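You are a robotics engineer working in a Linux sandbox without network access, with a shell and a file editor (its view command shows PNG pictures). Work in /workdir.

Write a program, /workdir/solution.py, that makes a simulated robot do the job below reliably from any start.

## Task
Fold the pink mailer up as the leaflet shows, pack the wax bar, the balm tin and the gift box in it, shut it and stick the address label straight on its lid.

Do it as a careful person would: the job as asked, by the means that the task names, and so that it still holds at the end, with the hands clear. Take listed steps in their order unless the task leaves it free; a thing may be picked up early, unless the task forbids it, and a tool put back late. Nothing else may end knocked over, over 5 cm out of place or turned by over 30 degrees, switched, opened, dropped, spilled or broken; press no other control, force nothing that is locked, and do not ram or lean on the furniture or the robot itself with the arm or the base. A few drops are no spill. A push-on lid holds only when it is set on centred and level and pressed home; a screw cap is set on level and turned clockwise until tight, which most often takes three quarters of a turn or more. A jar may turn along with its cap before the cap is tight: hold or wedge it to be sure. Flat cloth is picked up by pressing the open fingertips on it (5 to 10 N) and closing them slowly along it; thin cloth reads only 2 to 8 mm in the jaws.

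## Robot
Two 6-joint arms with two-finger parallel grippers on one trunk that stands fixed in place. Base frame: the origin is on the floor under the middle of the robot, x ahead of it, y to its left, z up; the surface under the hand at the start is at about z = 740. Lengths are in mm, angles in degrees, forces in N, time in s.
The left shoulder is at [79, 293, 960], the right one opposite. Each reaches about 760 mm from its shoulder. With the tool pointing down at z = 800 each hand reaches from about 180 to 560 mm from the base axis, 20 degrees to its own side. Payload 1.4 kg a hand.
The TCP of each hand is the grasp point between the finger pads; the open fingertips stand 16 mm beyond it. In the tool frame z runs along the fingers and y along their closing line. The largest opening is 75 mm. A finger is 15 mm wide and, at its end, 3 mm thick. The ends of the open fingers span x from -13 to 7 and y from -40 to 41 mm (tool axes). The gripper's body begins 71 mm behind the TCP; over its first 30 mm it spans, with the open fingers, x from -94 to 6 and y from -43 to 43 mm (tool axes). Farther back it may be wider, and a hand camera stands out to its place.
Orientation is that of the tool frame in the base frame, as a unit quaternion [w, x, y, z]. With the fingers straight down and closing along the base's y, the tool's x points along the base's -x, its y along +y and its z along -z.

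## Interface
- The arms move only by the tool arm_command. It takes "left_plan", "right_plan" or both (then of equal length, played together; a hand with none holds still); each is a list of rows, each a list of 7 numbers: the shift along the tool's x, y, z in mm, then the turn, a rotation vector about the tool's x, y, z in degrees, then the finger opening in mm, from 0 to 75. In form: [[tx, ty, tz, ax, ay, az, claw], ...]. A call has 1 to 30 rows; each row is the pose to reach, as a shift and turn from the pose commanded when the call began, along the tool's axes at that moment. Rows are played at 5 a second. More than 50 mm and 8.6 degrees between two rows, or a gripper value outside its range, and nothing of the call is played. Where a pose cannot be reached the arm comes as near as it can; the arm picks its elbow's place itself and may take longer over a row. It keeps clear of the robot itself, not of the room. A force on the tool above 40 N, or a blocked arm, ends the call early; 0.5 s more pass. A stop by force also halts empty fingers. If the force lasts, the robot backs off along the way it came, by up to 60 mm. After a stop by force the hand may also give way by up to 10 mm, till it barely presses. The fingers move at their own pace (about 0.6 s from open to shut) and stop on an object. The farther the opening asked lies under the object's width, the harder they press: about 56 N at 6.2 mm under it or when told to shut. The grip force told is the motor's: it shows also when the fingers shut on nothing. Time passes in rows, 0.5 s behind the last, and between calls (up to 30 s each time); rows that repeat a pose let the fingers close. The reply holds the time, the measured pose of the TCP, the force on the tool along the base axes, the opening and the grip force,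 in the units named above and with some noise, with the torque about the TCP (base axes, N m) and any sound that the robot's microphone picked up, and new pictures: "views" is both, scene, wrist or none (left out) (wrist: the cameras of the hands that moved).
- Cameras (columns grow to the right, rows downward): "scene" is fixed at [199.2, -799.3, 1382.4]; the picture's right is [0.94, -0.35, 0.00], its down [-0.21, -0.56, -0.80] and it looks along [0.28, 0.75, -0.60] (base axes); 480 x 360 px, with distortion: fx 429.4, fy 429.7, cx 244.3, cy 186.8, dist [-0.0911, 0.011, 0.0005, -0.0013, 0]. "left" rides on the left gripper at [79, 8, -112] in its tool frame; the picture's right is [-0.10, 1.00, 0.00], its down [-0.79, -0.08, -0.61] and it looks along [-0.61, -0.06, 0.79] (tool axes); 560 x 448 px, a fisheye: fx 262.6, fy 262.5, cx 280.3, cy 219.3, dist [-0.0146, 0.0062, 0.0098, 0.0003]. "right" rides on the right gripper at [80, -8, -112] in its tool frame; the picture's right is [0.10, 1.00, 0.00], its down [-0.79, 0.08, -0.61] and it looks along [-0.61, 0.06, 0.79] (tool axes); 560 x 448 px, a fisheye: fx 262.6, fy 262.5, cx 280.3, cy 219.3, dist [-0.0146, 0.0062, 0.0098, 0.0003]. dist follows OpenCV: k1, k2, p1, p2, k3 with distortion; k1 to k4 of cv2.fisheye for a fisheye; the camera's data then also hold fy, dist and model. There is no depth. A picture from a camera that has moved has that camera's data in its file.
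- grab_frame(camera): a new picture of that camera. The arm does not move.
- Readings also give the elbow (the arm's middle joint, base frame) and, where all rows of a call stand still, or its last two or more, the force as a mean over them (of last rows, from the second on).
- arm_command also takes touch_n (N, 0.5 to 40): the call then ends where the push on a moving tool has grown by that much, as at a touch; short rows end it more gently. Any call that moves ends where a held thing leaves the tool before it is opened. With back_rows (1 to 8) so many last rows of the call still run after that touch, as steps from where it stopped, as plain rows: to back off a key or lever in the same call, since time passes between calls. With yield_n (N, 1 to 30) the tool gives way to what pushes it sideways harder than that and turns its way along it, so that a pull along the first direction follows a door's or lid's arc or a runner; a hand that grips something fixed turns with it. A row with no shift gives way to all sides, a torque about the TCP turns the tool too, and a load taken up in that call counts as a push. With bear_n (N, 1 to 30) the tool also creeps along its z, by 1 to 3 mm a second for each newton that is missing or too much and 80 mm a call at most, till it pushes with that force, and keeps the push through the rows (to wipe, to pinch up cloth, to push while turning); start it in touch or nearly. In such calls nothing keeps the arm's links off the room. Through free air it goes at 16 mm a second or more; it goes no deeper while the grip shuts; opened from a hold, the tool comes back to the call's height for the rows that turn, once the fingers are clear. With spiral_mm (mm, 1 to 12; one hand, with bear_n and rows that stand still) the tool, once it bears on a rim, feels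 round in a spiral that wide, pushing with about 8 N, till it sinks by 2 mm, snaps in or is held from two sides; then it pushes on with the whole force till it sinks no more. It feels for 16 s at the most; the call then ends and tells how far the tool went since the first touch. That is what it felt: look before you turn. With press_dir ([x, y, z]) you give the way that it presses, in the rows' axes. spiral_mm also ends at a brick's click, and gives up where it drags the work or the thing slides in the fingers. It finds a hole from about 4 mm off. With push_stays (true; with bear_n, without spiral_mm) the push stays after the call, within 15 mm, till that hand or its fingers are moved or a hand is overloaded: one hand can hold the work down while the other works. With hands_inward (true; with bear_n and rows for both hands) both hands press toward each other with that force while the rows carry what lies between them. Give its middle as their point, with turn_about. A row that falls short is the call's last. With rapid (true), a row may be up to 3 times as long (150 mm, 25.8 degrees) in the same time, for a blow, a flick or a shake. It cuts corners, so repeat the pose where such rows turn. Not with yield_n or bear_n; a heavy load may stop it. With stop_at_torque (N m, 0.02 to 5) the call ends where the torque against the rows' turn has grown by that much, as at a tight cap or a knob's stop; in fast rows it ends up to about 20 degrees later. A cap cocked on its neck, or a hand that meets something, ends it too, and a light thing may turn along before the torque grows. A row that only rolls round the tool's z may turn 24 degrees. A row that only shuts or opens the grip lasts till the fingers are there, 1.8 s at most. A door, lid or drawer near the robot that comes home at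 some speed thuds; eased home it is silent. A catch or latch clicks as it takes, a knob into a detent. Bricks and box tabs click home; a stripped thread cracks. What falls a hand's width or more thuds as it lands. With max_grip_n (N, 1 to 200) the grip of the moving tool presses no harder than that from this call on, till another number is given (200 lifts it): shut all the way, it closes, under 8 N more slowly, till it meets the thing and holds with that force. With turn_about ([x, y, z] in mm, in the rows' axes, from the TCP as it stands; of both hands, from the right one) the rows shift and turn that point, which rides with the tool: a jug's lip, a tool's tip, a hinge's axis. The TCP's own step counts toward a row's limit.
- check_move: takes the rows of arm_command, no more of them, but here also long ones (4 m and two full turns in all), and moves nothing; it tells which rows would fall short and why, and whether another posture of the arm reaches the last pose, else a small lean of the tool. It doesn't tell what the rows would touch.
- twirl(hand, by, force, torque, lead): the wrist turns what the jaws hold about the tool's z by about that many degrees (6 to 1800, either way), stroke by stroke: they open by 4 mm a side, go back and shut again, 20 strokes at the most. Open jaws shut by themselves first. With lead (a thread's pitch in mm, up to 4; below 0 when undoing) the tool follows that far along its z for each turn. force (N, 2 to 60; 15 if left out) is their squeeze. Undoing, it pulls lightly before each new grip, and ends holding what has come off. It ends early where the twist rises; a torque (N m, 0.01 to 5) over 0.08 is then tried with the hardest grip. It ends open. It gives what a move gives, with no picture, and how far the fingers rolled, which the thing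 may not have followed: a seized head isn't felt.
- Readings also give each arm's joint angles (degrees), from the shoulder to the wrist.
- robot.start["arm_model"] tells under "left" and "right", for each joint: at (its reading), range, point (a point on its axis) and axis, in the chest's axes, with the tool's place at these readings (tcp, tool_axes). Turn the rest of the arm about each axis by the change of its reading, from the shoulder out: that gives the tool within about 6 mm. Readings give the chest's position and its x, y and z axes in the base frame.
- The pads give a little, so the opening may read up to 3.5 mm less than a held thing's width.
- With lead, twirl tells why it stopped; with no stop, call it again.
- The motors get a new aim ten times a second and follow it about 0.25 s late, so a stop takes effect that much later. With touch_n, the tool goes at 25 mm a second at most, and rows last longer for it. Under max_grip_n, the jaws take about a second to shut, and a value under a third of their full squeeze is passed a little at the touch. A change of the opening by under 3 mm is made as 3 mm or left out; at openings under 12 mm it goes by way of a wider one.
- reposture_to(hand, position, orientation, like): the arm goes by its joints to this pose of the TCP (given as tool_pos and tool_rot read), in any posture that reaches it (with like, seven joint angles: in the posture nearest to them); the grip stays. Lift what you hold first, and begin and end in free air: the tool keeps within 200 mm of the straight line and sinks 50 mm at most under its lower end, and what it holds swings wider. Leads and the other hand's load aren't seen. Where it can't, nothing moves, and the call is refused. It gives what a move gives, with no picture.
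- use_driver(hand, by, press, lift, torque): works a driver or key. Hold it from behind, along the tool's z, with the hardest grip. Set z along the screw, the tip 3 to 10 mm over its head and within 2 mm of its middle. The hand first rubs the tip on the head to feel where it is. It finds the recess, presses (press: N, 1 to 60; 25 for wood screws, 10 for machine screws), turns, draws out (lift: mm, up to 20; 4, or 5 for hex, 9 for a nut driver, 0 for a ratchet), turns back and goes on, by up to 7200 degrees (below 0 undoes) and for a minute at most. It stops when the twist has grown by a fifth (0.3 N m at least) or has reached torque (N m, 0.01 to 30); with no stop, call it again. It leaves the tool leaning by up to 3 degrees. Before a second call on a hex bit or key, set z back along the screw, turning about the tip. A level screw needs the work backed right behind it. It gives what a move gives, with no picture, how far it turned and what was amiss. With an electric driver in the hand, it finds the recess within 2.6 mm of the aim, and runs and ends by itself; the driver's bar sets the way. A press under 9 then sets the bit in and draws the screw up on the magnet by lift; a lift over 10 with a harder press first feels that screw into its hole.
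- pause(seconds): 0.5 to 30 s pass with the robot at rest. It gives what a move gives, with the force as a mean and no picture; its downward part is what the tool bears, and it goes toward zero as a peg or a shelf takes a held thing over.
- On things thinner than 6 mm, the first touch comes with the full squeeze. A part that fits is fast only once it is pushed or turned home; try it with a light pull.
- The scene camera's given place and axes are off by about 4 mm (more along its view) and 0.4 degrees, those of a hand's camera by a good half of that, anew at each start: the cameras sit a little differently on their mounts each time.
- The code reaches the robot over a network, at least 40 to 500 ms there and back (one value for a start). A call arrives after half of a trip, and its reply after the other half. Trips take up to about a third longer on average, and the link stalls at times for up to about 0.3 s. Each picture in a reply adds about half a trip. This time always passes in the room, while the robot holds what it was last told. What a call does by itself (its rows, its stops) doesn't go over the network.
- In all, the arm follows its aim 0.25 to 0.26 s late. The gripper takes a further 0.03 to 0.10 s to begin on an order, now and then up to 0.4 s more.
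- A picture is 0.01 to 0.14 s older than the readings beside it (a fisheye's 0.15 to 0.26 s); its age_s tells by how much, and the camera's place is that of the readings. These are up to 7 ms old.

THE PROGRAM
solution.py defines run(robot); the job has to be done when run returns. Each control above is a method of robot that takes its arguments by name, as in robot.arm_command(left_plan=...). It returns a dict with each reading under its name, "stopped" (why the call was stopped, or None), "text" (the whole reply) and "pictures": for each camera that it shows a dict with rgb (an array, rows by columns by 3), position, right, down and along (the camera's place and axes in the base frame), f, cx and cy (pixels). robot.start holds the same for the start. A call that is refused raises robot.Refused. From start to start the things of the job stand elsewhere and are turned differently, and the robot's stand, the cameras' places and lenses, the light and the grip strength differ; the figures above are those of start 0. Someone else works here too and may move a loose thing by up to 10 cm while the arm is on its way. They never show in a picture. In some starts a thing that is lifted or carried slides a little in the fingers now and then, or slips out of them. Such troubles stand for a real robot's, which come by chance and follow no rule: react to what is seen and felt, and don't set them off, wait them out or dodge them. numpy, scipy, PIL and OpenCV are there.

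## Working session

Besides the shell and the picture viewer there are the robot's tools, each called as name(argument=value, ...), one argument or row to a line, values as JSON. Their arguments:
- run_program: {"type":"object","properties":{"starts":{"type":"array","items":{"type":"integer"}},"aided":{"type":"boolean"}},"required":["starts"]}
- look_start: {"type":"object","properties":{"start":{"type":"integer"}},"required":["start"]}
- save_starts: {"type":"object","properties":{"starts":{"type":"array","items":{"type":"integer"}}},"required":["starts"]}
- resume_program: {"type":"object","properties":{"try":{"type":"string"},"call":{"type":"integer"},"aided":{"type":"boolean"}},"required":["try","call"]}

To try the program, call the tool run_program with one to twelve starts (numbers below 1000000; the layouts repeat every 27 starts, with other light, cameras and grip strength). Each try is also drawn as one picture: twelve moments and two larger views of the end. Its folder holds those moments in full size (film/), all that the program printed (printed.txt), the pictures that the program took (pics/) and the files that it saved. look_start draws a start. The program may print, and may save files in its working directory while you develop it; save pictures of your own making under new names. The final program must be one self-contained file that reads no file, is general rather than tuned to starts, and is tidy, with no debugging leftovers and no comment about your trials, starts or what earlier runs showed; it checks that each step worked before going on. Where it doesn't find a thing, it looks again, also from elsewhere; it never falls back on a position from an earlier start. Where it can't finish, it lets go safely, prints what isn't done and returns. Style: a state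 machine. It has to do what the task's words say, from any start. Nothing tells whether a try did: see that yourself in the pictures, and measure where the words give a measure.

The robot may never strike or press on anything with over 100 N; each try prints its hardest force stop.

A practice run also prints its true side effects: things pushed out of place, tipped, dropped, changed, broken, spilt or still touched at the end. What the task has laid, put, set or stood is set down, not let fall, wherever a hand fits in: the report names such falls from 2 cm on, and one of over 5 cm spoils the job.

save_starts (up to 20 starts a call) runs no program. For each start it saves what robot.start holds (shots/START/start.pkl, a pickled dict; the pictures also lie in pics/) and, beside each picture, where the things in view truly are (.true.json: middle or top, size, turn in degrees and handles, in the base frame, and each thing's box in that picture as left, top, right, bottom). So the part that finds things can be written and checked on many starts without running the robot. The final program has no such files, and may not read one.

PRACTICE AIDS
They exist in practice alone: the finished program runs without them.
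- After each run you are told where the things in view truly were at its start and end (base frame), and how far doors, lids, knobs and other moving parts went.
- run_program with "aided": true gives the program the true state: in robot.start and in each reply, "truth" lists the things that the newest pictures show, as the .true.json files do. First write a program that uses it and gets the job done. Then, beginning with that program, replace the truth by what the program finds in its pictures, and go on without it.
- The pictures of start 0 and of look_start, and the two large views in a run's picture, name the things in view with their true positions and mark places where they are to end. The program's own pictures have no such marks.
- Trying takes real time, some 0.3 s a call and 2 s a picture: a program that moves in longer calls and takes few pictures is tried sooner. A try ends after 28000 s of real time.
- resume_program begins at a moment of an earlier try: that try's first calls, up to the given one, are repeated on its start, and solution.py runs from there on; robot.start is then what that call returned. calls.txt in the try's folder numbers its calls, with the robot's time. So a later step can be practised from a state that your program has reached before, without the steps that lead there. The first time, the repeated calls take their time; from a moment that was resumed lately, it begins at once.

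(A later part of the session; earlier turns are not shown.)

```bash
cd /workdir && cat src/90_states.py
```

```text
# ---------------------------------------------------------------- the states

class Machine(Labeller):
    """Each state does one step of the job, checks it, and gives the next state.

    A state that raises Trouble is entered again after the hands have made room and looked anew.
    """

    TRIES = 4

    def work(self):
        state, failures = self.finding_the_mailer, Counter()
        while state:
            try:
                self.attempt = failures[state]
                state = state()
                self.reached(state)
            except (Trouble, self.robot.Refused) as trouble:
                if state != self.making_room:
                    self.interrupted = state
                if isinstance(trouble, Slipped):
                    self.left.held, self.label_in_hand = {}, None
                print(f"Trouble while {self.interrupted.__name__.replace('_', ' ')}: {trouble}.")
                failures[self.interrupted] += 1
                state = self.making_room if failures[self.interrupted] < self.TRIES else self.giving_up

    def back_off(self, arm):
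        """Ease off, open the fingers and draw a hand out of the mailer."""
        arm.holding = None
        if apply(arm.tool, TIP)[2] < TABLE_Z + 165 or arm.width < 70:
            self.let_go(arm, np.clip(arm.width + 12, 36, 75))
            self.move(arm, self.reachable(arm, shift(z=40) @ arm.goal))

    def making_room(self):
        idle = [arm for arm in self.arms if not (arm.holding and arm.width > 0.8) and not arm.held
                and not (arm is self.right and self.label_in_hand is not None)]
        for arm in idle:
            self.back_off(arm)
        if self.interrupted != self.finding_the_mailer:
            self.inspect(*idle, unsure=self.touched)
        return self.interrupted

    def giving_up(self):
        print(f"Not done: {self.interrupted.__name__.replace('_', ' ')}, and the steps after it.")
        for arm in self.arms:
            with suppress(Trouble, self.robot.Refused):
                for _, held in arm.held.values():
                    self.move(arm, shift(z=TRAY_Z - (arm.tool @ held)[2, 3]) @ arm.goal, stride=6)
            with suppress(Trouble, self.robot.Refused):
                if arm is self.left or self.label_in_hand is None:
                    self.back_off(arm)
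        return None

    def expect(self, name, least, most=180):
        if not least <= self.angles.get(name, 0) <= most:
            raise Trouble(f"the {name} stands at {self.angles.get(name, 0):.0f} degrees")

    def lacks(self, name, least):
        return self.angles.get(name, 0) < least

    def best_place(self, works=(), room=None, yaws=(0,), nearest=0):
        """The handiest place at which the mailer, a room round it and the hands at their stops keep clear of things.

        Also tells whether the present place will do as well.
        """
        solids = {**mailer_solids(self.box, self.angles), **({"room": (room, self.box)} if room else {})}

        def leeway(change, least):
            if change is not changes[0]:
                least = 2 * gap({name: (solid, change @ at) for name, (solid, at) in solids.items()},
                                self.things, least / 2 + 1)[0] - 2
            for arm, stop in works:
                if least > -20:
                    hand = arm_solids(arm, change @ stop.tool, stop.opening)
                    least = gap(hand, self.things, gap(hand, PLATFORM, least + 5)[0] - 5)[0]
            return least

        places = np.array([self.box] + [on_table(x, y, yaw) for x in range(350, 471, 10) if x >= nearest
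                                        for y in range(-170, 120, 8) for yaw in yaws])
        changes = list(places @ inverse(self.box))
        ease = np.min([[18] * len(places)] + [arm.margin(changes @ stop.tool) + 4 for arm, stop in works], 0) * 1.0
        x, y = places[:, :2, 3].T
        costs = 2 * np.abs(x - 420) + np.abs(y + 10) + 6 * np.abs([heading(place) for place in places])
        best = None
        for i in np.argsort((costs - 30 * ease)[1:]) + 1:
            if best is None or costs[i] - 30 * ease[i] < costs[best] - 30 * ease[best]:
                ease[i] = leeway(changes[i], ease[i])
                best = min(i, best or i, key=lambda k: costs[k] - 30 * ease[k])
        present = leeway(changes[0], ease[0])
        log('   place', np.r_[places[best, :2, 3], heading(places[best]), present, ease[best]].round())
        return places[best], present > min(ease[best], 10) - 4 and x[0] >= nearest - 5

    def place_for(self, arm, flap, **limits):
        rows = [flap.landing, flap.lifting[1], *flap.rows[:4]]
        return self.best_place([(arm, self.under(flap, *row)) for row in rows], **limits)

    def centre_mailer(self, room):
        target, _ = self.best_place(room=room)
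        if np.abs(difference(self.box, target) * (1, 1, 0, 0, 0, 4)).max() > 12:
            self.carry(target)

    def make_way(self, arm, flap):
        """Bring the blank to where a hand can raise a flap, and pin it with the other hand."""
        other = self.other(arm)
        if arm.holding:
            self.let_go(arm)
            self.inspect(*self.arms)
        target, will_do = self.place_for(arm, flap, yaws=(0, arm.side * 8, arm.side * 16))
        if not will_do:
            if other.holding:
                self.let_go(other)
            self.slide(self.right, target)
            self.inspect(*self.arms)
        self.keep_pinned(other)

    def keep_pinned(self, arm):
        if not arm.holding:
            self.pin(arm)
            self.inspect(self.other(arm))

    def ensure(self, arm, name, least, fold, *how):
        """Make a fold unless it is there, and check it."""
        if self.lacks(name, least):
            fold(arm, *how)
            self.inspect(arm, unsure=[name])
        self.expect(name, least)

    def finding_the_mailer(self):
        self.find_mailer()
        self.calibrate()
        self.table_edge = self.box[0, 3] - 142
        stand, clarity = find_stand([self.sight(arm) for arm in self.arms], self.box)
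        log('stand', stand[:2, 3], heading(stand), clarity)
        if clarity > 0.25:
            self.things["leaflet"] = STAND, stand
        return self.finding_the_other_things

    def finding_the_other_things(self):
        self.find_wares(WARES)
        x, y = self.wares[GIFT][:2, 3] - self.wares[TIN][:2, 3]
        self.things["tray"] = TRAY, on_table(*self.wares[WAX][:2, 3], atan2(y, x))
        self.find_label()
        return self.placing_the_blank

    def placing_the_blank(self):
        """The finger needs some table in front of the blank, so this comes no nearer than it was laid."""
        self.inspect(*self.arms)
        for _ in range(3):
            target, will_do = self.place_for(self.right, front_wall(self.right), nearest=min(self.table_edge + 140, 470))
            if will_do and abs(heading(self.box)) < 12:
                return self.raising_the_front_wall
            self.drag(target)
            self.inspect(*self.arms)
        raise Trouble("the blank does not come along")

    def raising_the_front_wall(self):
        if self.attempt and self.left.holding and self.lacks("front", 5):
            self.table_edge += 15
            self.let_go(self.left)
            return self.placing_the_blank
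        self.keep_pinned(self.left)
        self.ensure(self.right, "front", 60, self.raise_front)
        return self.folding_the_right_ears

    def fold_ears(self, arm):
        self.make_way(arm, back_ear(arm))
        self.ensure(arm, arm.name + " front ear", 58, self.sweep, arm.name + " front ear", -85)
        self.ensure(arm, arm.name + " back ear", 58, self.fold_flat_ear)

    def folding_the_right_ears(self):
        self.fold_ears(self.right)
        return self.folding_the_left_ears

    def folding_the_left_ears(self):
        self.fold_ears(self.left)
        return self.raising_the_left_side

    def fold_side(self, arm):
        if self.lacks(arm.name + " outer", 22):
            self.make_way(arm, side_wall(arm))
        self.ensure(arm, arm.name + " outer", 22, self.raise_side)

    def raising_the_left_side(self):
        self.fold_side(self.left)
        return self.raising_the_right_side

    def raising_the_right_side(self):
        self.fold_side(self.right)
        self.let_go(self.left)
        self.inspect(self.left)
        return self.raising_the_back_wall

    def raising_the_back_wall(self):
        """The hands take turns at the back ears; each turns the wall as far as its wrist goes."""
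        arm = self.left if self.right.holding else self.right
        other = self.other(arm)
        if not arm.holding:
            self.take_ear(arm, "back")
        if other.holding:
            self.centre_mailer(block((-70, 70), (-245, 245), (50, 110)))
            self.let_go(other)
            self.inspect(other)
        angle = self.heave(arm, "back", 88, 7)
        self.inspect(other, unsure=["back"])
        self.expect("back", angle - 15)
        if angle < 20:
            raise Trouble("the back wall does not come up")
        return self.standing_the_walls_upright if arm is self.left and angle > 78 else self.raising_the_back_wall

    def standing_the_walls_upright(self):
        """The side walls fit only while the front and back walls lean out a little."""
        if not self.left.holding:
            return self.raising_the_back_wall
        if not 83 < self.angles["front"] < 89:
            self.take_ear(self.right, "front")
            self.heave(self.right, "front", *((89, 3) if self.lacks("front", 86) else (85, 0)))
            self.let_go(self.right)
            self.inspect(self.right, unsure=["front"])
            self.expect("front", 81, 89.5)
        self.hold_ears(self.right)
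        self.let_go(self.left)
        self.inspect(self.left, unsure=["front", "back", "left outer"])
        return self.leaning_the_lid_back

    def leaning_the_lid_back(self):
        self.lean_lid(self.left)
        self.inspect(self.left, unsure=["lid"])
        self.expect("lid", -45, -12)
        return self.rolling_the_left_wall

    def rolling_the_left_wall(self):
        self.clicks = 0
        self.roll_side(self.left)
        self.square_wall(self.left)
        if not self.press_tabs(self.left, 14):
            self.move(self.right, Stop(shift(z=3) @ self.right.tool, push=3 * Z))
            if not self.press_tabs(self.left, 20, 26):
                raise Trouble("the tabs do not click home")
        self.keep_wall(self.left)
        self.note('kept')
        self.let_go(self.right)
        self.inspect(self.right, unsure=["right outer"])
        return self.rolling_the_right_wall

    def rolling_the_right_wall(self):
        self.clicks = 0
        self.roll_side(self.right)
        self.square_wall(self.right)
        if not self.press_tabs(self.right, 14):
            self.grip(self.left, 16)
            if not self.press_tabs(self.right, 20, 26):
                raise Trouble("the tabs do not click home")
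        self.keep_wall(self.right)
        self.centre_mailer(block((-70, 100), (-200, 200), (50, 110)))
        self.let_go(self.right, rise=100)
        self.let_go(self.left, rise=70)
        self.lock("front", "back")
        return self.packing

    def packing(self):
        if self.left.held:
            ware = next(ware for ware in WARES if ware.name in self.left.held)
        else:
            ware = next(ware for ware in WARES if ware not in self.packed)
            self.find_wares([ware], self.wares[ware][:2, 3])
            self.pick(self.left, ware)
        self.inspect(self.right)
        self.put(self.left, ware)
        self.count_contents(self.left)
        if ware not in self.packed:
            raise Trouble(f"the {ware.name} does not lie in its place")
        return self.packing if len(self.packed) < len(WARES) else self.folding_the_wings

    def folding_the_wings(self):
        if self.left.holding:
            self.let_go(self.left)
        self.inspect(*self.arms)
        if any(self.lacks(wing, 50) for wing in WINGS):
            self.turn_wings()
            self.inspect(*self.arms, unsure=["lid", *WINGS])
        for wing in WINGS:
            self.expect(wing, 50)
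        return self.squaring_the_wings

    def squaring_the_wings(self):
        """Creased far enough, the wings spring back to stand square, and then fit between the side walls."""
        peaks = dict.fromkeys(self.arms, 151 + 3 * self.attempt)
        for _ in range(3):
            self.squeeze_wings(peaks)
            self.inspect(*self.arms, unsure=["lid", *WINGS])
            if not any(self.lacks(wing, 85) for wing in WINGS):
                return self.creasing_the_tuck_flap
            peaks = {arm: min(peak + 1.3 * (90 - self.angles[arm.name + " wing"]), 166) for arm, peak in peaks.items()}
        raise Trouble("the wings do not stay square")

    def steady_mailer(self):
        if not self.left.holding:
            self.take_wall(self.left)
            self.inspect(self.right)

    def creasing_the_tuck_flap(self):
        self.steady_mailer()
        if self.lacks("tuck", 50):
            self.crease_tuck(self.right)
            self.inspect(self.right, unsure=["lid", "tuck"])
        self.expect("tuck", 50)
        return self.tucking_the_flap_in

    def tucking_the_flap_in(self):
        self.steady_mailer()
        self.pinch_ridge(self.right)
        self.let_go(self.left)
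        self.inspect(self.left, unsure=["lid", "tuck"])
        self.expect("tuck", 106)
        self.tuck_in(self.right)
        self.inspect(*self.arms, unsure=["lid", "tuck"])
        self.expect("tuck", 82)
        return self.pressing_the_lid_shut

    def pressing_the_lid_shut(self):
        self.ensure(self.right, "lid", 87, self.press_lid)
        return self.taking_the_label

    def taking_the_label(self):
        self.find_label()
        self.take_label(self.right)
        return self.sticking_the_label_on

    def sticking_the_label_on(self):
        if self.label_in_hand is None:
            return self.taking_the_label if self.label_on_lid() is None else self.smoothing_the_label
        self.lay_label(self.right)
        return self.smoothing_the_label

    def smoothing_the_label(self):
        self.smooth_label(self.left)
        self.inspect(self.right, self.left)
        offset = self.label_on_lid()
        if offset is None:
            raise Trouble("the label is not on the lid")
        if abs(offset[5]) > 8:
            print(f"Not done: the label sticks {abs(offset[5]):.0f} degrees askew.")
        return None
```

```bash
cd /workdir && cat src/50_job.py && cat src/70_pack.py && cat dev/L.sh && cat exp/from.py exp/base.py
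```

```text
# ---------------------------------------------------------------- finding things

CALIBRATION_POSES = [       # place over the blank, yaw, pitch and lean, for the left hand
    (-40, 130, 130, -30, 0, 0), (-80, 20, 110, 15, 20, -20), (-30, -20, 70, -45, 5, 10),
    (60, 30, 120, -110, 25, 20), (130, 90, 80, -130, 0, 25), (40, 60, 60, -60, 35, -5),
    (-100, 60, 70, -20, -10, -10), (10, 150, 70, -85, 15, 0)]


class Finder(Careful):

    def __init__(self, robot):
        super().__init__(robot)
        self.locked = set()     # the folds that can no longer move
        self.wares = {}         # the wares' poses
        self.packed = set()
        self.label = None       # the label's pose on the feeder
        self.label_in_hand = None
        self.table_edge = None  # the table reaches at least this near
        self.attempt = 0        # how often the present step has failed

    def hand(self, *where, **how):
        """A hand's pose, given in the mailer's frame."""
        return self.box @ hand_pose(*where, **how)

    def lookout(self, arm):
        return self.reachable(arm, self.hand((-25, arm.side * 150, 175), -arm.side * 65, 45))

    def find_mailer(self):
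        for x, y, yaw in ((310, 170, -35), (420, 260, -10), (330, 300, 25)):
            for arm in sorted(self.arms, key=lambda arm: arm.side * arm.reading[1, 3]):
                self.reposture(arm, self.reachable(arm, hand_pose((x, arm.side * y, 950), arm.side * yaw, 5)))
            scene = View(self.robot.grab_frame(camera="scene")["pictures"]["scene"])
            self.box, share = find_blank([scene, *map(self.look, self.arms)])
            log('blank', self.box[:3, 3], heading(self.box), share)
            if share > 0.5:
                return
        raise Trouble("the flat mailer is not to be seen")

    def calibrate(self):
        """Learn where the hands truly are, from how their cameras see the blank."""
        views = {arm: [] for arm in self.arms}
        for arm, other in (self.arms, self.arms[::-1]):
            inward = max(arm.side * self.box[1, 3] - 50, 0)
            for i, (x, y, z, yaw, pitch, lean) in enumerate(CALIBRATION_POSES):
                tool = hand_pose(self.box[:3, 3] + (x, arm.side * (y - inward), z), arm.side * yaw, pitch, arm.side * lean)
                aside = hand_pose((330, other.side * 400, 930), other.side * 10, 10)
                self.swing({arm: self.reachable(arm, tool), other: aside}, {arm: 0 if i % 3 == 2 else 75})
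                views[arm].append(self.look(arm))
            self.move(arm, shift(z=70) @ arm.goal)
        self.swing({arm: self.lookout(arm) for arm in self.arms})
        mounts, fits = {}, []
        for arm, seen in views.items():
            seen.append(self.look(arm))
            fits += [(view, *fit) for view in seen if (fit := camera_over_blank(view, self.box))]
            arm.mount = arm.mount @ nudge(np.mean([difference(arm.mount, view.told_mount) for view in seen], 0))
            mounts[arm] = mount_from_fingers(arm, seen)
        self.box, misfit = calibrate_arms(self.arms, fits, mounts, self.box)
        places = [Tracker([self.sight(arm)], self.box, {}, PANELS).fit(()).box for arm in self.arms]
        log('calibrated', len(fits), misfit, self.box[:3, 3], heading(self.box), difference(*places))
        if len(fits) < 14 or misfit > 1.8 or np.abs(difference(*places)).max() > 8:
            for arm in self.arms:
                arm.errors = Arm.ERROR_MEAN
            raise Trouble("the pictures of the blank do not agree")

    def sight(self, viewer):
        """A new picture from a hand's camera, with all that may hide something in it."""
        solids = [at for arm in self.arms for name, at in arm_solids(arm, arm.tool, arm.width).items()
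                  if arm is not viewer or name not in ("camera", "wrist", "wrist motor", *arm.held)]
        return Sight(self.look(viewer), solids)

    def track(self, unsure=()):
        """See where the mailer stands and how it is folded; the unsure folds may be at any angle."""
        sights = [self.sight(arm) for arm in self.arms if np.linalg.norm((arm.tool - self.box)[:2, 3]) < 260]
        for sight in sights:
            sight.disregard([(CONTENTS, self.box)] * bool(self.packed)
                            + [(solid, arm.tool @ at) for arm in self.arms for solid, at in arm.held.values()])
        fit = Tracker(sights, self.box, self.angles, self.locked).fit(unsure)
        self.tracked(fit)
        if fit.share() < 0.75:
            raise Trouble("the mailer does not look as it should")
        self.box, self.angles, self.touched = fit.box, fit.angles, set()

    def inspect(self, *arms, unsure=()):
        """Take free hands to where they overlook the mailer, and see how it stands."""
        for _ in range(2):
            before = self.box
            for arm in arms:
                if np.abs(difference(arm.goal, self.lookout(arm))).max() > 15:
                    self.reach(arm, self.lookout(arm), 75)
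            self.track(unsure)
            if np.abs(difference(before, self.box)).max() < 25:
                return

    def survey(self, arm, *places):
        """Sights of the table round the places, one after the other."""
        for x, y in places:
            tool = hand_pose((np.clip(x - 40, 280, 480), np.clip(y, -480, 480), TABLE_Z + 190), 0, 10)
            with suppress(NoRoom):
                self.reach(arm, self.reachable(arm, tool), 75)
                yield self.sight(arm)

    def beside_mailer(self, side):
        return [self.box[:2, 3] + (x, side * y) for x, y in ((70, 340), (-50, 300), (160, 380), (40, 470), (-60, 170), (120, 190))]

    def locate(self, sights, ware):
        """Note where a ware lies, if the sights show it."""
        at, match = find_ware(sights, ware)
        if match < 0.45:
            return False
        at, share = fit_outline(sights, ware.colour, ware.coloured, at @ shift(z=-ware.size[2]),
                                (20, 20, 0.5, 0, 0, 0 if ware.round else 15))
        self.located(ware, at, match, share)
        if share < 0.4:
            return False
        self.wares[ware], self.things[ware.name] = at, (ware.solid, at)
        return True

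    def find_wares(self, wares, *likely):
        for sight in self.survey(self.left, *likely, *self.beside_mailer(1)):
            wares = [ware for ware in wares if not self.locate([sight], ware)]
            if not wares:
                return
        raise Trouble(f"the {wares[0].name} is not to be seen")

    def locate_label(self, sight, near):
        """Note where the label lies on the feeder, if the sight shows it near a pose."""
        at, share = fit_outline([sight], paper, LABEL_CORNERS, near, (20, 20, 0.5, 0, 0, 15))
        self.located(None, at, 0, share)
        if share > 0.4:
            self.label = on_table(*at[:2, 3], heading(at), FEEDER_Z)
            self.things.update(feeder=(FEEDER, self.label), label=(LABEL, self.label))
        return share > 0.4

    def find_label(self):
        likely = [] if self.label is None else [self.label[:2, 3] + (40, 0)]
        for sight in self.survey(self.right, *likely, *self.beside_mailer(-1)):
            near, match = find_feeder([sight])
            if match > 1.15 and self.locate_label(sight, near):
                return
        raise Trouble("the label is not to be seen on its feeder")


# ---------------------------------------------------------------- packing

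class Packer(Folder):

    def lean_lid(self, arm, peak=-55):
        """Bend the upright lid back, out of the wrist's way."""
        def stop(angle, effort):
            attitude = hand_pose((0, 0, 0), -arm.side * 25, 55)
            point, _, onward = self.on_panel("lid", angle, 85, arm.side * 45)
            return Stop(pose(point + (CARD + 4) * onward, self.box[:3, :3]) @ attitude, 0, -effort * onward, {"lid": angle})

        self.reach(arm, stop(18, 0).tool, 0)
        self.move(arm, stop(2, 0), *[stop(angle, 3) for angle in steps(0, peak, 12)], stride=10)
        self.note('bent')
        self.call("pause", seconds=3)
        self.move(arm, *[stop(angle, 0) for angle in steps(peak, 0, 15)], stride=12)
        self.angles["lid"] = -springs_back_to(-peak)
        self.note('leaning')

    def pick(self, arm, ware):
        hold = hand_pose((-ware.short, 0, 4 + 7 * sin(ware.pitch)), 0, ware.pitch)

        def way(spare, angle):
            tool = self.wares[ware] @ turn(Z, angle) @ hold
            return [Stop(shift(z=rise) @ tool, ware.size[1] + spare) for rise in (90, 35, 0)]

        self.things.pop("tray", None)
        del self.things[ware.name]
        yaw = heading(self.wares[ware])
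        angles = sorted(range(0, 360, ware.symmetry), key=lambda angle: abs(wrap(yaw + angle + arm.side * 20)))
        spare, angle = self.roomiest(arm, way, (21, 10), angles)
        above, hover, grasp = way(spare, angle)
        self.reach(arm, above.tool, above.opening)
        self.move(arm, hover)
        if not self.locate([self.sight(arm)], ware):
            raise Trouble(f"the {ware.name} has gone")
        angle += ware.symmetry * round(wrap(yaw - heading(self.wares[ware])) / ware.symmetry)
        if np.abs(difference(grasp.tool, way(spare, angle)[2].tool)).max() > 20:
            raise Trouble(f"the {ware.name} has been moved")
        self.move(arm, *way(spare, angle)[1:], stride=8)
        self.grip(arm, 0, max_grip_n=20)
        self.note('gripped')
        if abs(arm.width - ware.size[1] + 1) > 4:
            raise Trouble(f"the fingers missed the {ware.name}")
        arm.held = {ware.name: (self.things.pop(ware.name)[0], inverse(hold))}
        self.move(arm, shift(z=90) @ arm.goal, stride=12)

    def check_load(self, arm, ware):
        """Make sure that the ware is still between the fingers, and see how far it has slid."""
        if arm.width < ware.size[1] - 10:
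            raise Slipped(f"the {ware.name} has slipped out")
        held = arm.held[ware.name][1]
        at, share = fit_outline([self.sight(arm)], ware.colour, ware.coloured, arm.tool @ held, (5, 1, 2, 0, 4, 0))
        self.located(ware, at, difference(arm.tool @ held, at), share)
        if share > 0.3:
            arm.held[ware.name] = ware.solid, held @ pose(difference(arm.tool @ held, at)[:3] * (1, 0, 1))

    def put(self, arm, ware):
        def tool(rise, aside=0.0):
            place = on_table(3, ware.place + aside * np.sign(ware.place), ware.yaw, CARD + rise)
            return self.box @ place @ inverse(arm.held[ware.name][1])

        self.reach(arm, tool(90, 4))
        self.track()
        self.check_load(arm, ware)
        self.move(arm, tool(80, 4), tool(30, 4), stride=12)
        self.note('over')
        self.move(arm, tool(4, 4), stride=5)
        self.move(arm, tool(3), Stop(tool(0), push=-2 * Z), stride=3)
        self.note('down')
        self.wares[ware] = arm.tool @ arm.held.pop(ware.name)[1]
        self.grip(arm, ware.size[1] + 4)
        self.move(arm, shift(z=20) @ arm.goal, shift(z=85) @ arm.goal, stride=8)

    def count_contents(self, arm):
        """Look into the mailer, and note which wares lie in it clear of the lid's flaps."""
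        self.reach(arm, self.reachable(arm, self.hand((0, arm.side * 22, 115), -arm.side * 90, -3)), 75)
        sights, self.packed = [self.sight(arm)], set()
        for ware in WARES:
            if self.locate(sights, ware):
                x, y, _ = apply(inverse(self.box) @ self.wares[ware], ware.coloured).T
                if x.min() > -46 and x.max() < 60 and np.abs(y).max() < 84:
                    self.packed.add(ware)
                    del self.things[ware.name]
#!/bin/bash
# L.sh run from to [width]
sed -n "$2,$3p" /workdir/runs/$1*/log.txt | sed -E 's/\.0([], ])/\1/g; s/  +/ /g; s/, /,/g' | cut -c1-${4:-170}
def experiment(j):
    first=getattr(j,FIRST); j.__class__=type('J',(Job,),dict(finding_the_mailer=lambda s:first))
    j.work()
FIRST='creasing_the_tuck_flap'
class Job(Aided,Machine):
    TRIES=1
    def reached(j,state):
        j.state=state and state.__name__; mark(j,str(j.state)+(str(len(j.packed)) if j.state=='packing' else ''))
    def tracked(j,fit):
        r=j.robot; seen={}; fresh=set(); an=dict(fit.angles); e=''
        for p in r.pics[-len(fit.sights):]:
            seen.update({k:t for n,t in p['truth'].items() for k in [NAMES.get(n[12:])] if k in p['fresh']}); fresh|=set(p['fresh'])
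        an.update({k:r.ang[k] for k in fresh})
        if len(seen)>2:
            B=true_box(seen,an)
            if not hasattr(j,'gauge'): j.gauge=j.box@inverse(B)
            e=difference(j.gauge@B,fit.box)[[0,1,5]]
        last=_LAST.setdefault('fit',{})
        ks=[k for k in PANELS if k in an and (abs(fit.angles.get(k,0)-an[k])>4 and k not in j.locked or abs(fit.angles.get(k,0)-last.get(k,0))>4)]; last.update({k:fit.angles.get(k,0) for k in ks})
        log(f'[{r.n}] seen',I([*fit.box[:2,3],heading(fit.box)]),e,f'sh{fit.share():.2f}',' '.join(f'{short(k)}={fit.angles.get(k,0):.0f}'+(f'/{an[k]:.0f}' if k in fresh else '') for k in ks))
    def located(j,w,at,m,share):
        t=j.robot.truth.get(w.name if w else 'address label'); e=''
        if t and hasattr(j,'gauge'): e=np.r_[apply(at,(0,0,w.size[2]/2 if w else 0))-apply(j.gauge,t['centre']),wrap(heading(at)-heading(j.gauge)-t['yaw'],90)*(not(w and w.round))],t['tilt']
        log('    at',w.name[:4] if w else 'label',I(apply(inverse(j.box),at[:3,3])),m,share,*e)
def print(*a,p=print): log('!!',*a)
```

```bash
cd /workdir && dev/L.sh 088 420 460 200 | tail -40; echo; dev/L.sh 089 420 460 200 | tail -30
```

```text
(no output)
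```

```bash
cd /workdir && ls runs | tail -5; dev/L.sh 088 1 60 220 | tail -30; echo; dev/L.sh 089 1 60 220 | tail -22
```

```text
085_start0
086_start0
087_start0
088_start0
089_start0
 ware wax (-16,1,12) 0
 ware balm (-18,50,13) 0
 ware gift (-11,-49,12) 0
[423] tuck [442,-6,741] 1 0 back=90.1 lid=-4 tuck=68 | r (-15,-62,210) (1,0,0) F(2,1,0) w40
[426] seen (435,-6,0) [ 0.3 0.6 -0.3] sh0.96 tuck=69
== mark tucking_the_flap_in 426 t 1046.8
[428] touch | r (69,-5,204) (2,0,3) F(3,1,1) w75
[429] ('steer',[0.4,0,-3]) lid=7 tuck=87 | r (52,-7,180) (-6,-2,-11) F(-1,0,2) w75
[430] ('steer',[0.9,-0.2,-2.9]) tuck=90 | r (49,-7,175) (-1,-2,-4) F(-3,0,1) w75
[431] ('steer',[1.4,-0.2,-3.5]) lid=12 tuck=102 | r (42,-7,164) (-1,-2,-4) F(-3,0,1) w75
[432] ('steer',[1.9,-0.1,-3.6]) lid=8 tuck=117 | r (40,-9,150) (1,-4,-6) F(-4,-1,2) w75
[433] ('steer',[2.1,-0,-2.9]) tuck=124 | r (43,-8,143) (6,-3,-2) F(-4,-1,3) w75
[434] pinched lid=11 tuck=120 | r (23,-6,150) (4,-1,2) F(3,0,0) w38
[440] seen (435,-7,1) [ 1.2 -0.5 0.3] sh0.96 lid=13/11 tuck=118/118 LW=92/91
[441] ('steer',[-0.7,-0,-2.9]) back=91 lid=19 tuck=114 RBE=90 RO=90 RI=90 | l (-24,152,177) (0,1,2) F(0,-1,-2) w75 r (10,-4,148) (-3,1,3) F(2,1,3) w38
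[442] ('steer',[-0.2,0.1,-3.7]) lid=31 tuck=112 | r (-6,-5,138) (-7,0,2) F(1,0,4) w38
[443] ('steer',[0.1,0.4,-3.9]) lid=40 | r (-17,-6,126) (-8,-1,2) F(1,-1,5) w38
[444] ('steer',[0.7,0.9,-4.5]) lid=54 tuck=109 | r (-29,-6,109) (-12,-1,-5) F(0,1,3) w38
[445] ('steer',[1.6,1.1,-4.5]) [445,-6,741] 1 0 lid=62 | r (-31,-7,98) (-9,-1,-7) F(-1,0,3) w39
[446] ('steer',[2.1,1,-4.2]) [451,-7,741] 2 0 lid=68 tuck=105 | r (-30,-8,89) (-6,-3,-7) F(1,1,2) w39
 ware gift (-14,-47,12) 0
[447] ('steer',[2.5,1,-3.9]) [453,-7,741] 2 0 lid=72 | r (-28,-9,82) (-1,-4,-7) F(-1,1,2) w39
[448] ('steer',[2.1,0.9,-3.1]) [454,-7,741] 2 0 | r (-28,-9,80) (-1,-4,-4) F(-1,-1,4) w39
[450] eased [439,-7,742] -4 0 front=88.4 tuck=102 | r (-43,-6,84) (-3,-1,-4) F(2,1,1) w45
[454] seen (434,-24,2) [-0. 1.2 -0.2] sh0.95 lid=34/34 tuck=60/58
!! Trouble while tucking the flap in: the tuck stands at 60 degrees.
!! Not done: tucking the flap in,and the steps after it.
== mark None 454 t 1109.5
== mark end 454 t 1109.5
real 186.25 cpu 13.61 pics 8

== mark creasing_the_tuck_flap 408 t 1005.0
[414] seen (433,-6,0) [-1.2 1.5 -0.2] sh0.97 front=90/90 back=90/90 lid=-4/-6 LFE=90/90 LBE=90 LW=88/91 LO=90/90 LT=90/89 LI=90/92 RFE=90 RBE=90 RW=88/88 RO=90 RT=90/90 RI=90
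[418] turned [442,-7,741] 1 0 front=89.5 lid=-25 tuck=108 LFE=90 LW=91 LO=90 LT=89 LI=92 RW=88 RT=90 | l (-23,85,54) (0,-3,-1) F(1,-1,10) w9 r (73,-32,169) (-2,3,-1) F(-1,0,2) w2
 ware wax (-16,2,12) 0
 ware balm (-18,51,12) 0
 ware gift (-12,-48,12) 0
[422] tuck back=90.1 lid=-3 tuck=61 | r (-12,-62,217) (1,1,0) F(2,1,1) w40
[425] seen (434,-6,0) [ 0.2 1.1 -0.1] sh0.97 tuck=62
== mark tucking_the_flap_in 425 t 1044.6
[427] touch | r (68,-6,208) (1,0,4) F(3,1,1) w75
[428] ('steer',[0.3,0,-2.4]) lid=9 tuck=72 | r (53,-7,186) (-3,-1,-7) F(-1,0,2) w75
[429] ('steer',[0.7,-0.1,-2.5]) back=90.5 lid=11 tuck=78 | r (47,-7,179) (0,-2,-3) F(-3,-1,2) w75
[430] ('steer',[1.1,-0,-2.9]) lid=14 tuck=87 | r (41,-7,170) (0,-2,1) F(-3,-1,3) w75
[431] ('steer',[1.6,0.2,-3.5]) lid=21 tuck=99 | r (33,-7,156) (-5,-2,-1) F(-4,-2,3) w75
[432] ('steer',[2.3,0.4,-3.5]) lid=23 tuck=109 | r (31,-7,147) (-5,-2,2) F(-6,-2,4) w75
[433] pinched lid=16 tuck=98 | r (13,-1,158) (-5,4,9) F(3,1,1) w44
[439] seen (435,-7,1) [ 1. -0.1 0.5] sh0.96 lid=19/17 tuck=97/98 LW=93/91
!! Trouble while tucking the flap in: the tuck stands at 97 degrees.
!! Not done: tucking the flap in,and the steps after it.
== mark None 443 t 1085.0
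== mark end 443 t 1085.0
real 160.01 cpu 9.92 pics 6
```

```bash
cd /workdir && cat src/60_fold.py
```

```text
# ---------------------------------------------------------------- folding

TOE = np.array([-6.0, 0.0, 15.2])       # the fingertip's corner on its slanted side
HEEL = np.array([6.0, 0.0, 15.2])       # and that on its straight side
PALM = np.array([6.0, 0.0, -71.0])      # the edge of the hand's body between the fingers
CREASE_TORQUE = 1.2                     # N mm for each mm of a crease that is being folded
ROLLING = np.transpose([                # a side wall's roll; the finger's radius and lean, the opening, the effort
    (10, 48, 45, 10, 1), (25, 48, 45, 60, 1), (45, 48, 40, 72, 1), (70, 47, 33, 74, 1),
    (95, 46, 22, 66, 1), (120, 46, 10, 53, 1), (142, 47, 2, 42, 0.6)])


def springs_back_to(angle):
    return 0.56 * max(angle - 12.5, 0)


class Flap:
    """A flat flap, and how a finger raises it: one corner of its tip lifts the edge, the other slips in under it.

    A row holds the flap's angle, the finger's distance from the crease, the hand's twist, pitch and lean,
    the share of the force that acts along the flap, and the opening.
    """

    def __init__(self, name, across, yaw, length, force, *rows):
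        self.name, self.across, self.yaw, self.length, self.force = name, across, yaw, length, force
        self.finger = np.sign(np.cross(Z, PANELS[name][2]) @ turn(Z, yaw)[:3, 1])
        self.table = 0.0        # the height at which the finger has felt the table
        lift = atan2(7.5, length)
        self.landing = (0, length + 8, -8, 0, 6, 0, 60)
        self.lifting = [(0.7 * lift, length, -8, 25, 6, 1, 60), (lift, length, -8, 35, 35, 1, 60),
                        (lift, length, 8, 35, 35, 0.9, 60)]
        self.rows = rows


def front_wall(arm):
    return Flap("front", arm.side * 45, -arm.side * 90, WALL, 7.5,
                (20, 65, 8, 38, 38, 0.9, 60), (35, 62, 4, 40, 38, 0.6, 60), (50, 58, 0, 42, 35, 0.3, 60),
                (70, 52, 0, 45, 25, 0, 30), *[(angle, 50, 0, 45, 10, 0, 20) for angle in (90, 110, 125, 140)])


def back_ear(arm):
    return Flap(arm.name + " back ear", 82, 0, EAR, 5.5,
                (22, 51.5, 8, 35, 38, 0.65, 60), (38, 49, 4, 35, 38, 0.45, 60), (55, 44, 0, 35, 32, 0.15, 60),
                (75, 38, 0, 25, 20, 0, 30), *[(angle, 36, 0, 20, 10, 0, 20) for angle in (95, 115, 135)])


def side_wall(arm):
    return Flap(arm.name + " outer", 0, 0, SIDE_FLAP, 4.2,
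                (11, 133, 8, 35, 42, 0.8, 60), (19, 127, 4, 30, 55, 0.4, 60), (28, 115, 0, 25, 65, 0, 50),
                (40, 100, 0, 25, 65, 0, 50), (55, 96, 0, 25, 58, 0, 50),
                *[(angle, 96, 0, 25, 50, 0, 60) for angle in (70, 85, 96)])


def finished_wall(arm):
    return {f"{arm.name} {part}": 90 for part in ("outer", "top", "inner", "front ear", "back ear")}


class Folder(Finder):

    def along(self, *direction):
        return self.box[:3, :3] @ direction

    def on_panel(self, name, angle, radius, across, **others):
        """A point on a panel's outer face at some fold, the way out from the crease, and the way it folds."""
        _, point, axis, _ = PANELS[name]
        at = panel_poses(self.box, {**self.angles, **others, name: angle})[name]
        out = np.cross(Z, axis)
        return apply(at, point + across * np.abs(axis) + radius * out - CARD / 2 * Z), at[:3, :3] @ out, at[:3, 2]

    def pushing(self, name, angle, radius, across, attitude, opening=None, edgewise=0.0, effort=1.0, **others):
        """The stop at which a hand holds a panel at an angle, against its crease."""
        point, out, onward = self.on_panel(name, angle, radius, across, **others)
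        _, _, axis, outline = PANELS[name]
        force = effort * CREASE_TORQUE * np.ptp(outline @ axis) * min(angle / 12.5, 1) / radius
        return Stop(pose(point, self.box[:3, :3]) @ attitude, opening, force * onward - edgewise * out,
                    {**others, name: angle})

    def pin(self, arm):
        """Hold the mailer down with the open fingertips."""
        def way(y, yaw, pitch):
            return [Stop(self.hand((51, arm.side * y, CARD + 7 * sin(pitch)), -arm.side * yaw, pitch), 60)]

        stop, = way(*self.roomiest(arm, way, (35, 20), (90, 65, 45), (45, 35, 25, 15, 8)))
        self.reach(arm, self.reachable(arm, shift(z=80) @ stop.tool), stop.opening)
        self.move(arm, stop)
        self.press(arm, -23 * Z)
        arm.holding = "floor"

    def unpin(self, *arms, rise=90.0):
        for arm in arms:
            arm.holding = None
        self.together({arm: [Stop(arm.tool), shift(z=8) @ arm.tool] for arm in arms}, stride=3)
        self.together({arm: [self.reachable(arm, shift(z=rise) @ arm.goal)] for arm in arms})

    def drag(self, target):
        """Slide the flat blank with the fingertips of both hands."""
        def hold(arm, box, yaw, y, lean):
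            return box @ hand_pose((0, arm.side * y, CARD + 2), -arm.side * yaw, 12, arm.side * lean)

        ways, holds = {}, {}
        for arm in self.arms:
            choice = self.roomiest(arm, lambda *choice: [Stop(hold(arm, box, *choice), 0) for box in (self.box, target)],
                                   (15, 45, 70), (140, 120, 105), (0, 15))
            first, last, holds[arm] = [hold(arm, box, *choice) for box in (self.box, target, pose())]
            self.reach(arm, shift(z=40) @ first, 0)
            way = apply(last, TIP) - apply(first, TIP)
            push = 3.7 * way / max(np.linalg.norm(way), 4) - 7 * Z
            ways[arm] = [first, *[Stop(first, push=-7 * Z)] * 2, Stop(first, push=push), Stop(last, push=push)]
        self.together(ways, stride=8, twist=2)
        left, right = [apply(arm.tool, TIP) for arm in self.arms]
        self.box = on_table(*left[:2], atan2(*(left - right)[1::-1]) - 90) @ shift(y=-apply(holds[self.left], TIP)[1])
        self.note('dragged')
        self.unpin(*self.arms)

    def slide(self, arm, target):
        """Move the blank by its raised front wall."""
        wall = self.angles["front"]

        def way(pitch):
            upright = hand_pose((-HALF_DEPTH, arm.side * 30, 45), -arm.side * 90, pitch)
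            return [Stop(self.box @ turn(Y, wall - 90, PANELS["front"][1]) @ upright, 36, angles={"front": wall})]

        grasp, = way(*self.roomiest(arm, way, (30, 20, 40)))
        self.reach(arm, grasp.tool @ shift(z=-45), 36)
        self.move(arm, grasp)
        self.grip(arm, 0, max_grip_n=45)
        self.holds(arm, "front", 1, 5)
        self.carry(target)
        self.let_go(arm)

    def under(self, flap, angle, radius, twist, pitch, lean, share, opening, effort=1.0, down=0.0):
        """The stop of a hand for a row of a flap."""
        attitude = hand_pose((0, 0, flap.table), flap.yaw + flap.finger * twist, pitch, -flap.finger * lean,
                             TOE + flap.finger * opening / 2 * Y)
        stop = self.pushing(flap.name, angle, radius, flap.across, attitude, opening,
                            share * flap.force * (1 + 0.1 * self.attempt), effort)
        stop.push -= down * Z
        return stop

    def scoop(self, arm, flap):
        """Feel for the table beside a flat flap, push against its edge, and fold it up."""
        def toe():
            """How far the fingertip's corner is beyond the flap's edge, and how high."""
            edge, out, _ = self.on_panel(flap.name, 0, flap.length, flap.across)
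            return np.array([out, Z]) @ (apply(arm.tool, TOE + flap.finger * arm.width / 2 * Y) - edge)

        beside = self.under(flap, *flap.landing)
        self.reach(arm, self.reachable(arm, shift(z=40) @ beside.tool), beside.opening)
        self.move(arm, beside, stride=15)
        self.press(arm, -5 * Z)
        flap.table = np.clip(toe()[1], -3, 3)
        self.move(arm, *[self.under(flap, 0, flap.length - 1, -8, 0, 6, share, 60, down=down) for share, down in (
            (0.3, 5), (0.6, 5), (0.8, 4.5), (1, 4), (1, 3), (1, 2), (1, 2))], stride=3)
        self.note(('toe', round(float(flap.table), 1), *toe().round(1).tolist()))
        self.move(arm, *[self.under(flap, *row) for row in flap.lifting], stride=4, twist=2)
        self.note('under')
        if toe()[0] < -20 and self.angles.get(flap.name, 0) < 3:
            raise Trouble(f"the {flap.name} has slipped off the finger")
        self.move(arm, *[self.under(flap, *row) for row in flap.rows], stride=5 + flap.length / 50)
        self.note('over')

    def raise_front(self, arm):
        flap = front_wall(arm)
        self.scoop(arm, flap)
        self.insist([arm], self.on_panel("front", 140, 0, 0)[2], 9)
        self.call("pause", seconds=4)
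        self.move(arm, *[self.under(flap, angle, 50, 0, 45, 10, 0, 20, 0) for angle in (120, 95, 72)], stride=10)
        self.angles["front"] = springs_back_to(140)
        self.move(arm, shift(z=45) @ arm.goal)

    def sweep(self, arm, name, across, length=EAR, peak=135, seconds=5):
        """Fold in an ear or a wing that stands free in the air, with the inner face of a finger."""
        parent = inverse(self.box) @ panel_poses(self.box, self.angles)[PANELS[name][0]]
        tilt = atan2(parent[2, 0], parent[0, 0])

        def stop(pitch, wedge, angle, radius, opening, effort=1.0):
            corner = (6 * np.sign(pitch - tilt), arm.side * opening / 2, 15.2)
            attitude = pose(axes=parent[:3, :3]) @ hand_pose((0, 0, 0), 0, pitch - tilt, -arm.side * wedge, corner)
            result = self.pushing(name, angle, radius, across, attitude, opening, 0, effort)
            result.angles = {name: max(angle, 0)}
            return result

        def way(pitch, wedge):
            return [stop(pitch, wedge, -10, length + 6, 24, 0), stop(pitch, wedge, -10, length - 6, 24, 0),
                    stop(pitch, wedge, 10, length - 9, 24), stop(pitch, wedge, 35, length - 13, 24),
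                    *[stop(pitch, np.interp(angle, (35, 95), (wedge, 5)), angle, length - 15, 24)
                      for angle in steps(35, peak, 20)]]

        pitch, wedge = self.roomiest(arm, way, (20, 10, 30, 0, 40), (50, 40))
        stops = way(pitch, wedge)
        self.reach(arm, pose(self.along(0, arm.side * 15, 10)) @ stops[0].tool, 24)
        self.move(arm, *stops, stride=8)
        self.note('swept')
        self.insist([arm], self.on_panel(name, peak, 0, 0)[2], 5)
        self.call("pause", seconds=seconds)
        rest = springs_back_to(peak)
        self.move(arm, *[stop(pitch, 10, angle, length - 15, 40, 0) for angle in steps(peak, rest - 12, 20)], stride=12)
        self.angles[name] = rest
        self.move(arm, Stop(arm.goal @ shift(z=-50), angles={name: rest}))

    def fold_flat_ear(self, arm):
        flap = back_ear(arm)
        self.scoop(arm, flap)
        self.insist([arm], self.on_panel(flap.name, 135, 0, 0)[2], 5)
        self.move(arm, *[self.under(flap, angle, 36, 0, 20, 10, 0, 30, 0) for angle in (115, 90, 62)], stride=10)
        self.angles[flap.name] = springs_back_to(135)
        self.move(arm, arm.goal @ shift(z=-45))

    def on_ear(self, arm, wall, angle, opening=None, down=0.0):
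        """The stop of a hand that holds a wall's ear by the faces, at an angle of that wall."""
        _, point, axis, _ = PANELS[wall]
        return Stop(self.box @ turn(axis, angle - 90, point) @ arm.upright, opening, -down * Z,
                    {wall: angle, f"{arm.name} {wall} ear": 90})

    def take_ear(self, arm, wall):
        def way(pitch):
            arm.upright = hand_pose((x, arm.side * EAR_AT, z), 0, pitch)
            grasp = self.on_ear(arm, wall, self.angles.get(wall, 0), 36)
            upright = [self.on_ear(arm, wall, 89, 0)] * (wall == "front")
            return [Stop(grasp.tool @ shift(z=-40), 36, angles=grasp.angles), grasp, *upright]

        x, z, pitches = (28, 33, range(50, 121, 5)) if wall == "back" else (-25, 36, range(15, 41, 5))
        above, grasp, *_ = way(*self.roomiest(arm, way, pitches))
        self.reach(arm, above.tool, 36)
        self.move(arm, grasp)
        self.grip(arm, 0, max_grip_n=45)
        self.note('gripped')
        self.holds(arm, "ear", 1, 5)

    def heave(self, arm, wall, angle, down):
        """Turn a wall by the ear that a hand holds, as far as the hand has room."""
        first = self.on_ear(arm, wall, self.angles.get(wall, 0))
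        arm.upright = arm.upright @ inverse(first.tool) @ arm.goal
        stops = [self.on_ear(arm, wall, part, None, down) for part in steps(first.angles[wall], angle, 3)]
        stops[1:] = itertools.takewhile(lambda stop: self.leeway(arm, [stop]) > 4, stops[1:])
        self.move(arm, *stops, twist=4)
        self.angles.update(stops[-1].angles)
        self.note(('heaved', round(self.angles[wall])))
        return self.angles[wall]

    def carry(self, target):
        """Move the mailer by what the hands hold of it."""
        change, lift, self.box = target @ inverse(self.box), shift(z=5), target
        self.together({arm: [lift @ arm.tool, lift @ change @ arm.tool, Stop(change @ arm.tool, push=arm.push)]
                       if arm.holding else [arm.goal, self.lookout(arm), self.lookout(arm)]
                       for arm in self.arms}, stride=10, twist=2)
        self.note('carried')

    def hold_ears(self, arm):
        """Stand the fingertips on the floor, and shut them on the ends of both ears of a side."""
        ears = {f"{arm.name} {part}": angle for part, angle in (("front ear", 90), ("back ear", 90), ("outer", 30))}
        outside, astride, low = [self.hand((15, arm.side * y, z), 0, 33) for y, z in ((94, 25), (EAR_AT, 20), (EAR_AT, 6))]
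        self.reach(arm, outside @ shift(z=-65), 36)
        self.move(arm, Stop(outside, angles=ears), Stop(astride, 12), stride=12)
        self.move(arm, low, Stop(low, push=-7 * Z), stride=4)
        self.grip(arm, 0, max_grip_n=45)
        self.note('shut')
        self.holds(arm, "ears", 1, 6)
        self.press(arm, -12 * Z)
        self.note('firm')

    def holds(self, arm, part, least, most):
        """Check by the opening that the fingers have shut on as much card as they should."""
        arm.holding = part if least <= arm.width <= most or DRY else None
        if not arm.holding:
            raise Trouble(f"the {arm.name} hand has shut on {arm.width:.0f} mm")

    def let_go(self, arm, opening=36, rise=45):
        if arm.holding == "floor":
            return self.unpin(arm)
        arm.holding = None
        self.move(arm, Stop(arm.tool))
        arm.contact = TIP
        self.grip(arm, opening)
        self.move(arm, self.reachable(arm, arm.goal @ shift(z=-rise)))

    def raise_side(self, arm):
        flap = side_wall(arm)
        self.scoop(arm, flap)
        self.move(arm, *[self.under(flap, angle, radius, 0, 25, 60, 0, 60, 0)
                         for angle, radius in ((80, 100), (60, 100), (38, 105), (35, 160))])
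        self.angles[flap.name] = springs_back_to(93)

    def roll_side(self, arm):
        """Roll a side wall down over the ears with one finger while the other backs it."""
        side = arm.name

        def stop(outer, roll):
            top = np.interp(roll, (0, 25, 100, 160), (0, 13, 65, 80))
            radius, lean, opening, effort = [np.interp(roll, ROLLING[0], values) for values in ROLLING[1:]]
            attitude = hand_pose((0, 0, 0), 0, 48, -arm.side * min(lean + 0.6 * (90 - outer), 45),
                                 (5, -arm.side * opening / 2, 15.2))
            return self.pushing(side + " inner", roll - top, radius, 28, attitude, opening, 0, effort * (roll > rolled),
                                **{side + " outer": outer, side + " top": top})

        raised, rolled = self.angles[side + " outer"], min(self.rolled(arm), 110)
        first = stop(raised - 10, 0.8 * rolled)
        self.reach(arm, first.tool @ shift(z=-45), first.opening)
        self.move(arm, first, *[stop(outer, rolled + 10) for outer in steps(raised, 90, 20)], stride=12)
        self.note('upright')
        self.move(arm, *[stop(90, roll) for roll in ROLLING[0] if roll > rolled + 12], stride=6)
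        self.note('rolled')

    def rolled(self, arm):
        return max(sum(self.angles.get(f"{arm.name} {part}", 0) for part in ("top", "inner")), 0)

    def lock(self, *names):
        self.locked.update(names)
        self.angles.update(dict.fromkeys(names, 90))

    def astride(self, arm, opening):
        """The stop of a hand that has a rolled wall between its fingers and its palm on top."""
        return Stop(self.hand((34, arm.side * (95 - opening / 2), 20), 0, 50), opening, -3 * Z, finished_wall(arm))

    def square_wall(self, arm):
        arm.contact = PALM
        self.move(arm, self.astride(arm, 38), stride=4)
        self.press(arm, -24 * Z)
        self.note('squared')
        self.press(arm, -3 * Z)
        self.move(arm, self.astride(arm, 12), stride=2)

    def press_tabs(self, arm, *forces):
        """Pinch the rolled wall flat and press it down; tells whether its tabs have clicked home."""
        for force in forces:
            self.press(arm, -3 * Z)
            self.grip(arm, 0, max_grip_n=45)
            self.note('pinched')
            if not 6 < arm.width < 12 and not DRY:
                raise Trouble(f"the {arm.name} wall is not between the fingers")
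            self.grip(arm, 16)
            self.press(arm, -force * Z)
            self.note(force)
            if self.clicks or DRY:
                return True
        return False

    def keep_wall(self, arm):
        """Take the wall that has just clicked home by its faces."""
        self.lock(*finished_wall(arm))
        self.move(arm, Stop(arm.tool), self.hand((30, arm.side * 89.8, 36), 0, 40), stride=6)
        arm.contact = TIP
        self.grip(arm, 0)
        self.press(arm, -8 * Z)
        self.holds(arm, "wall", 6, 12)
```

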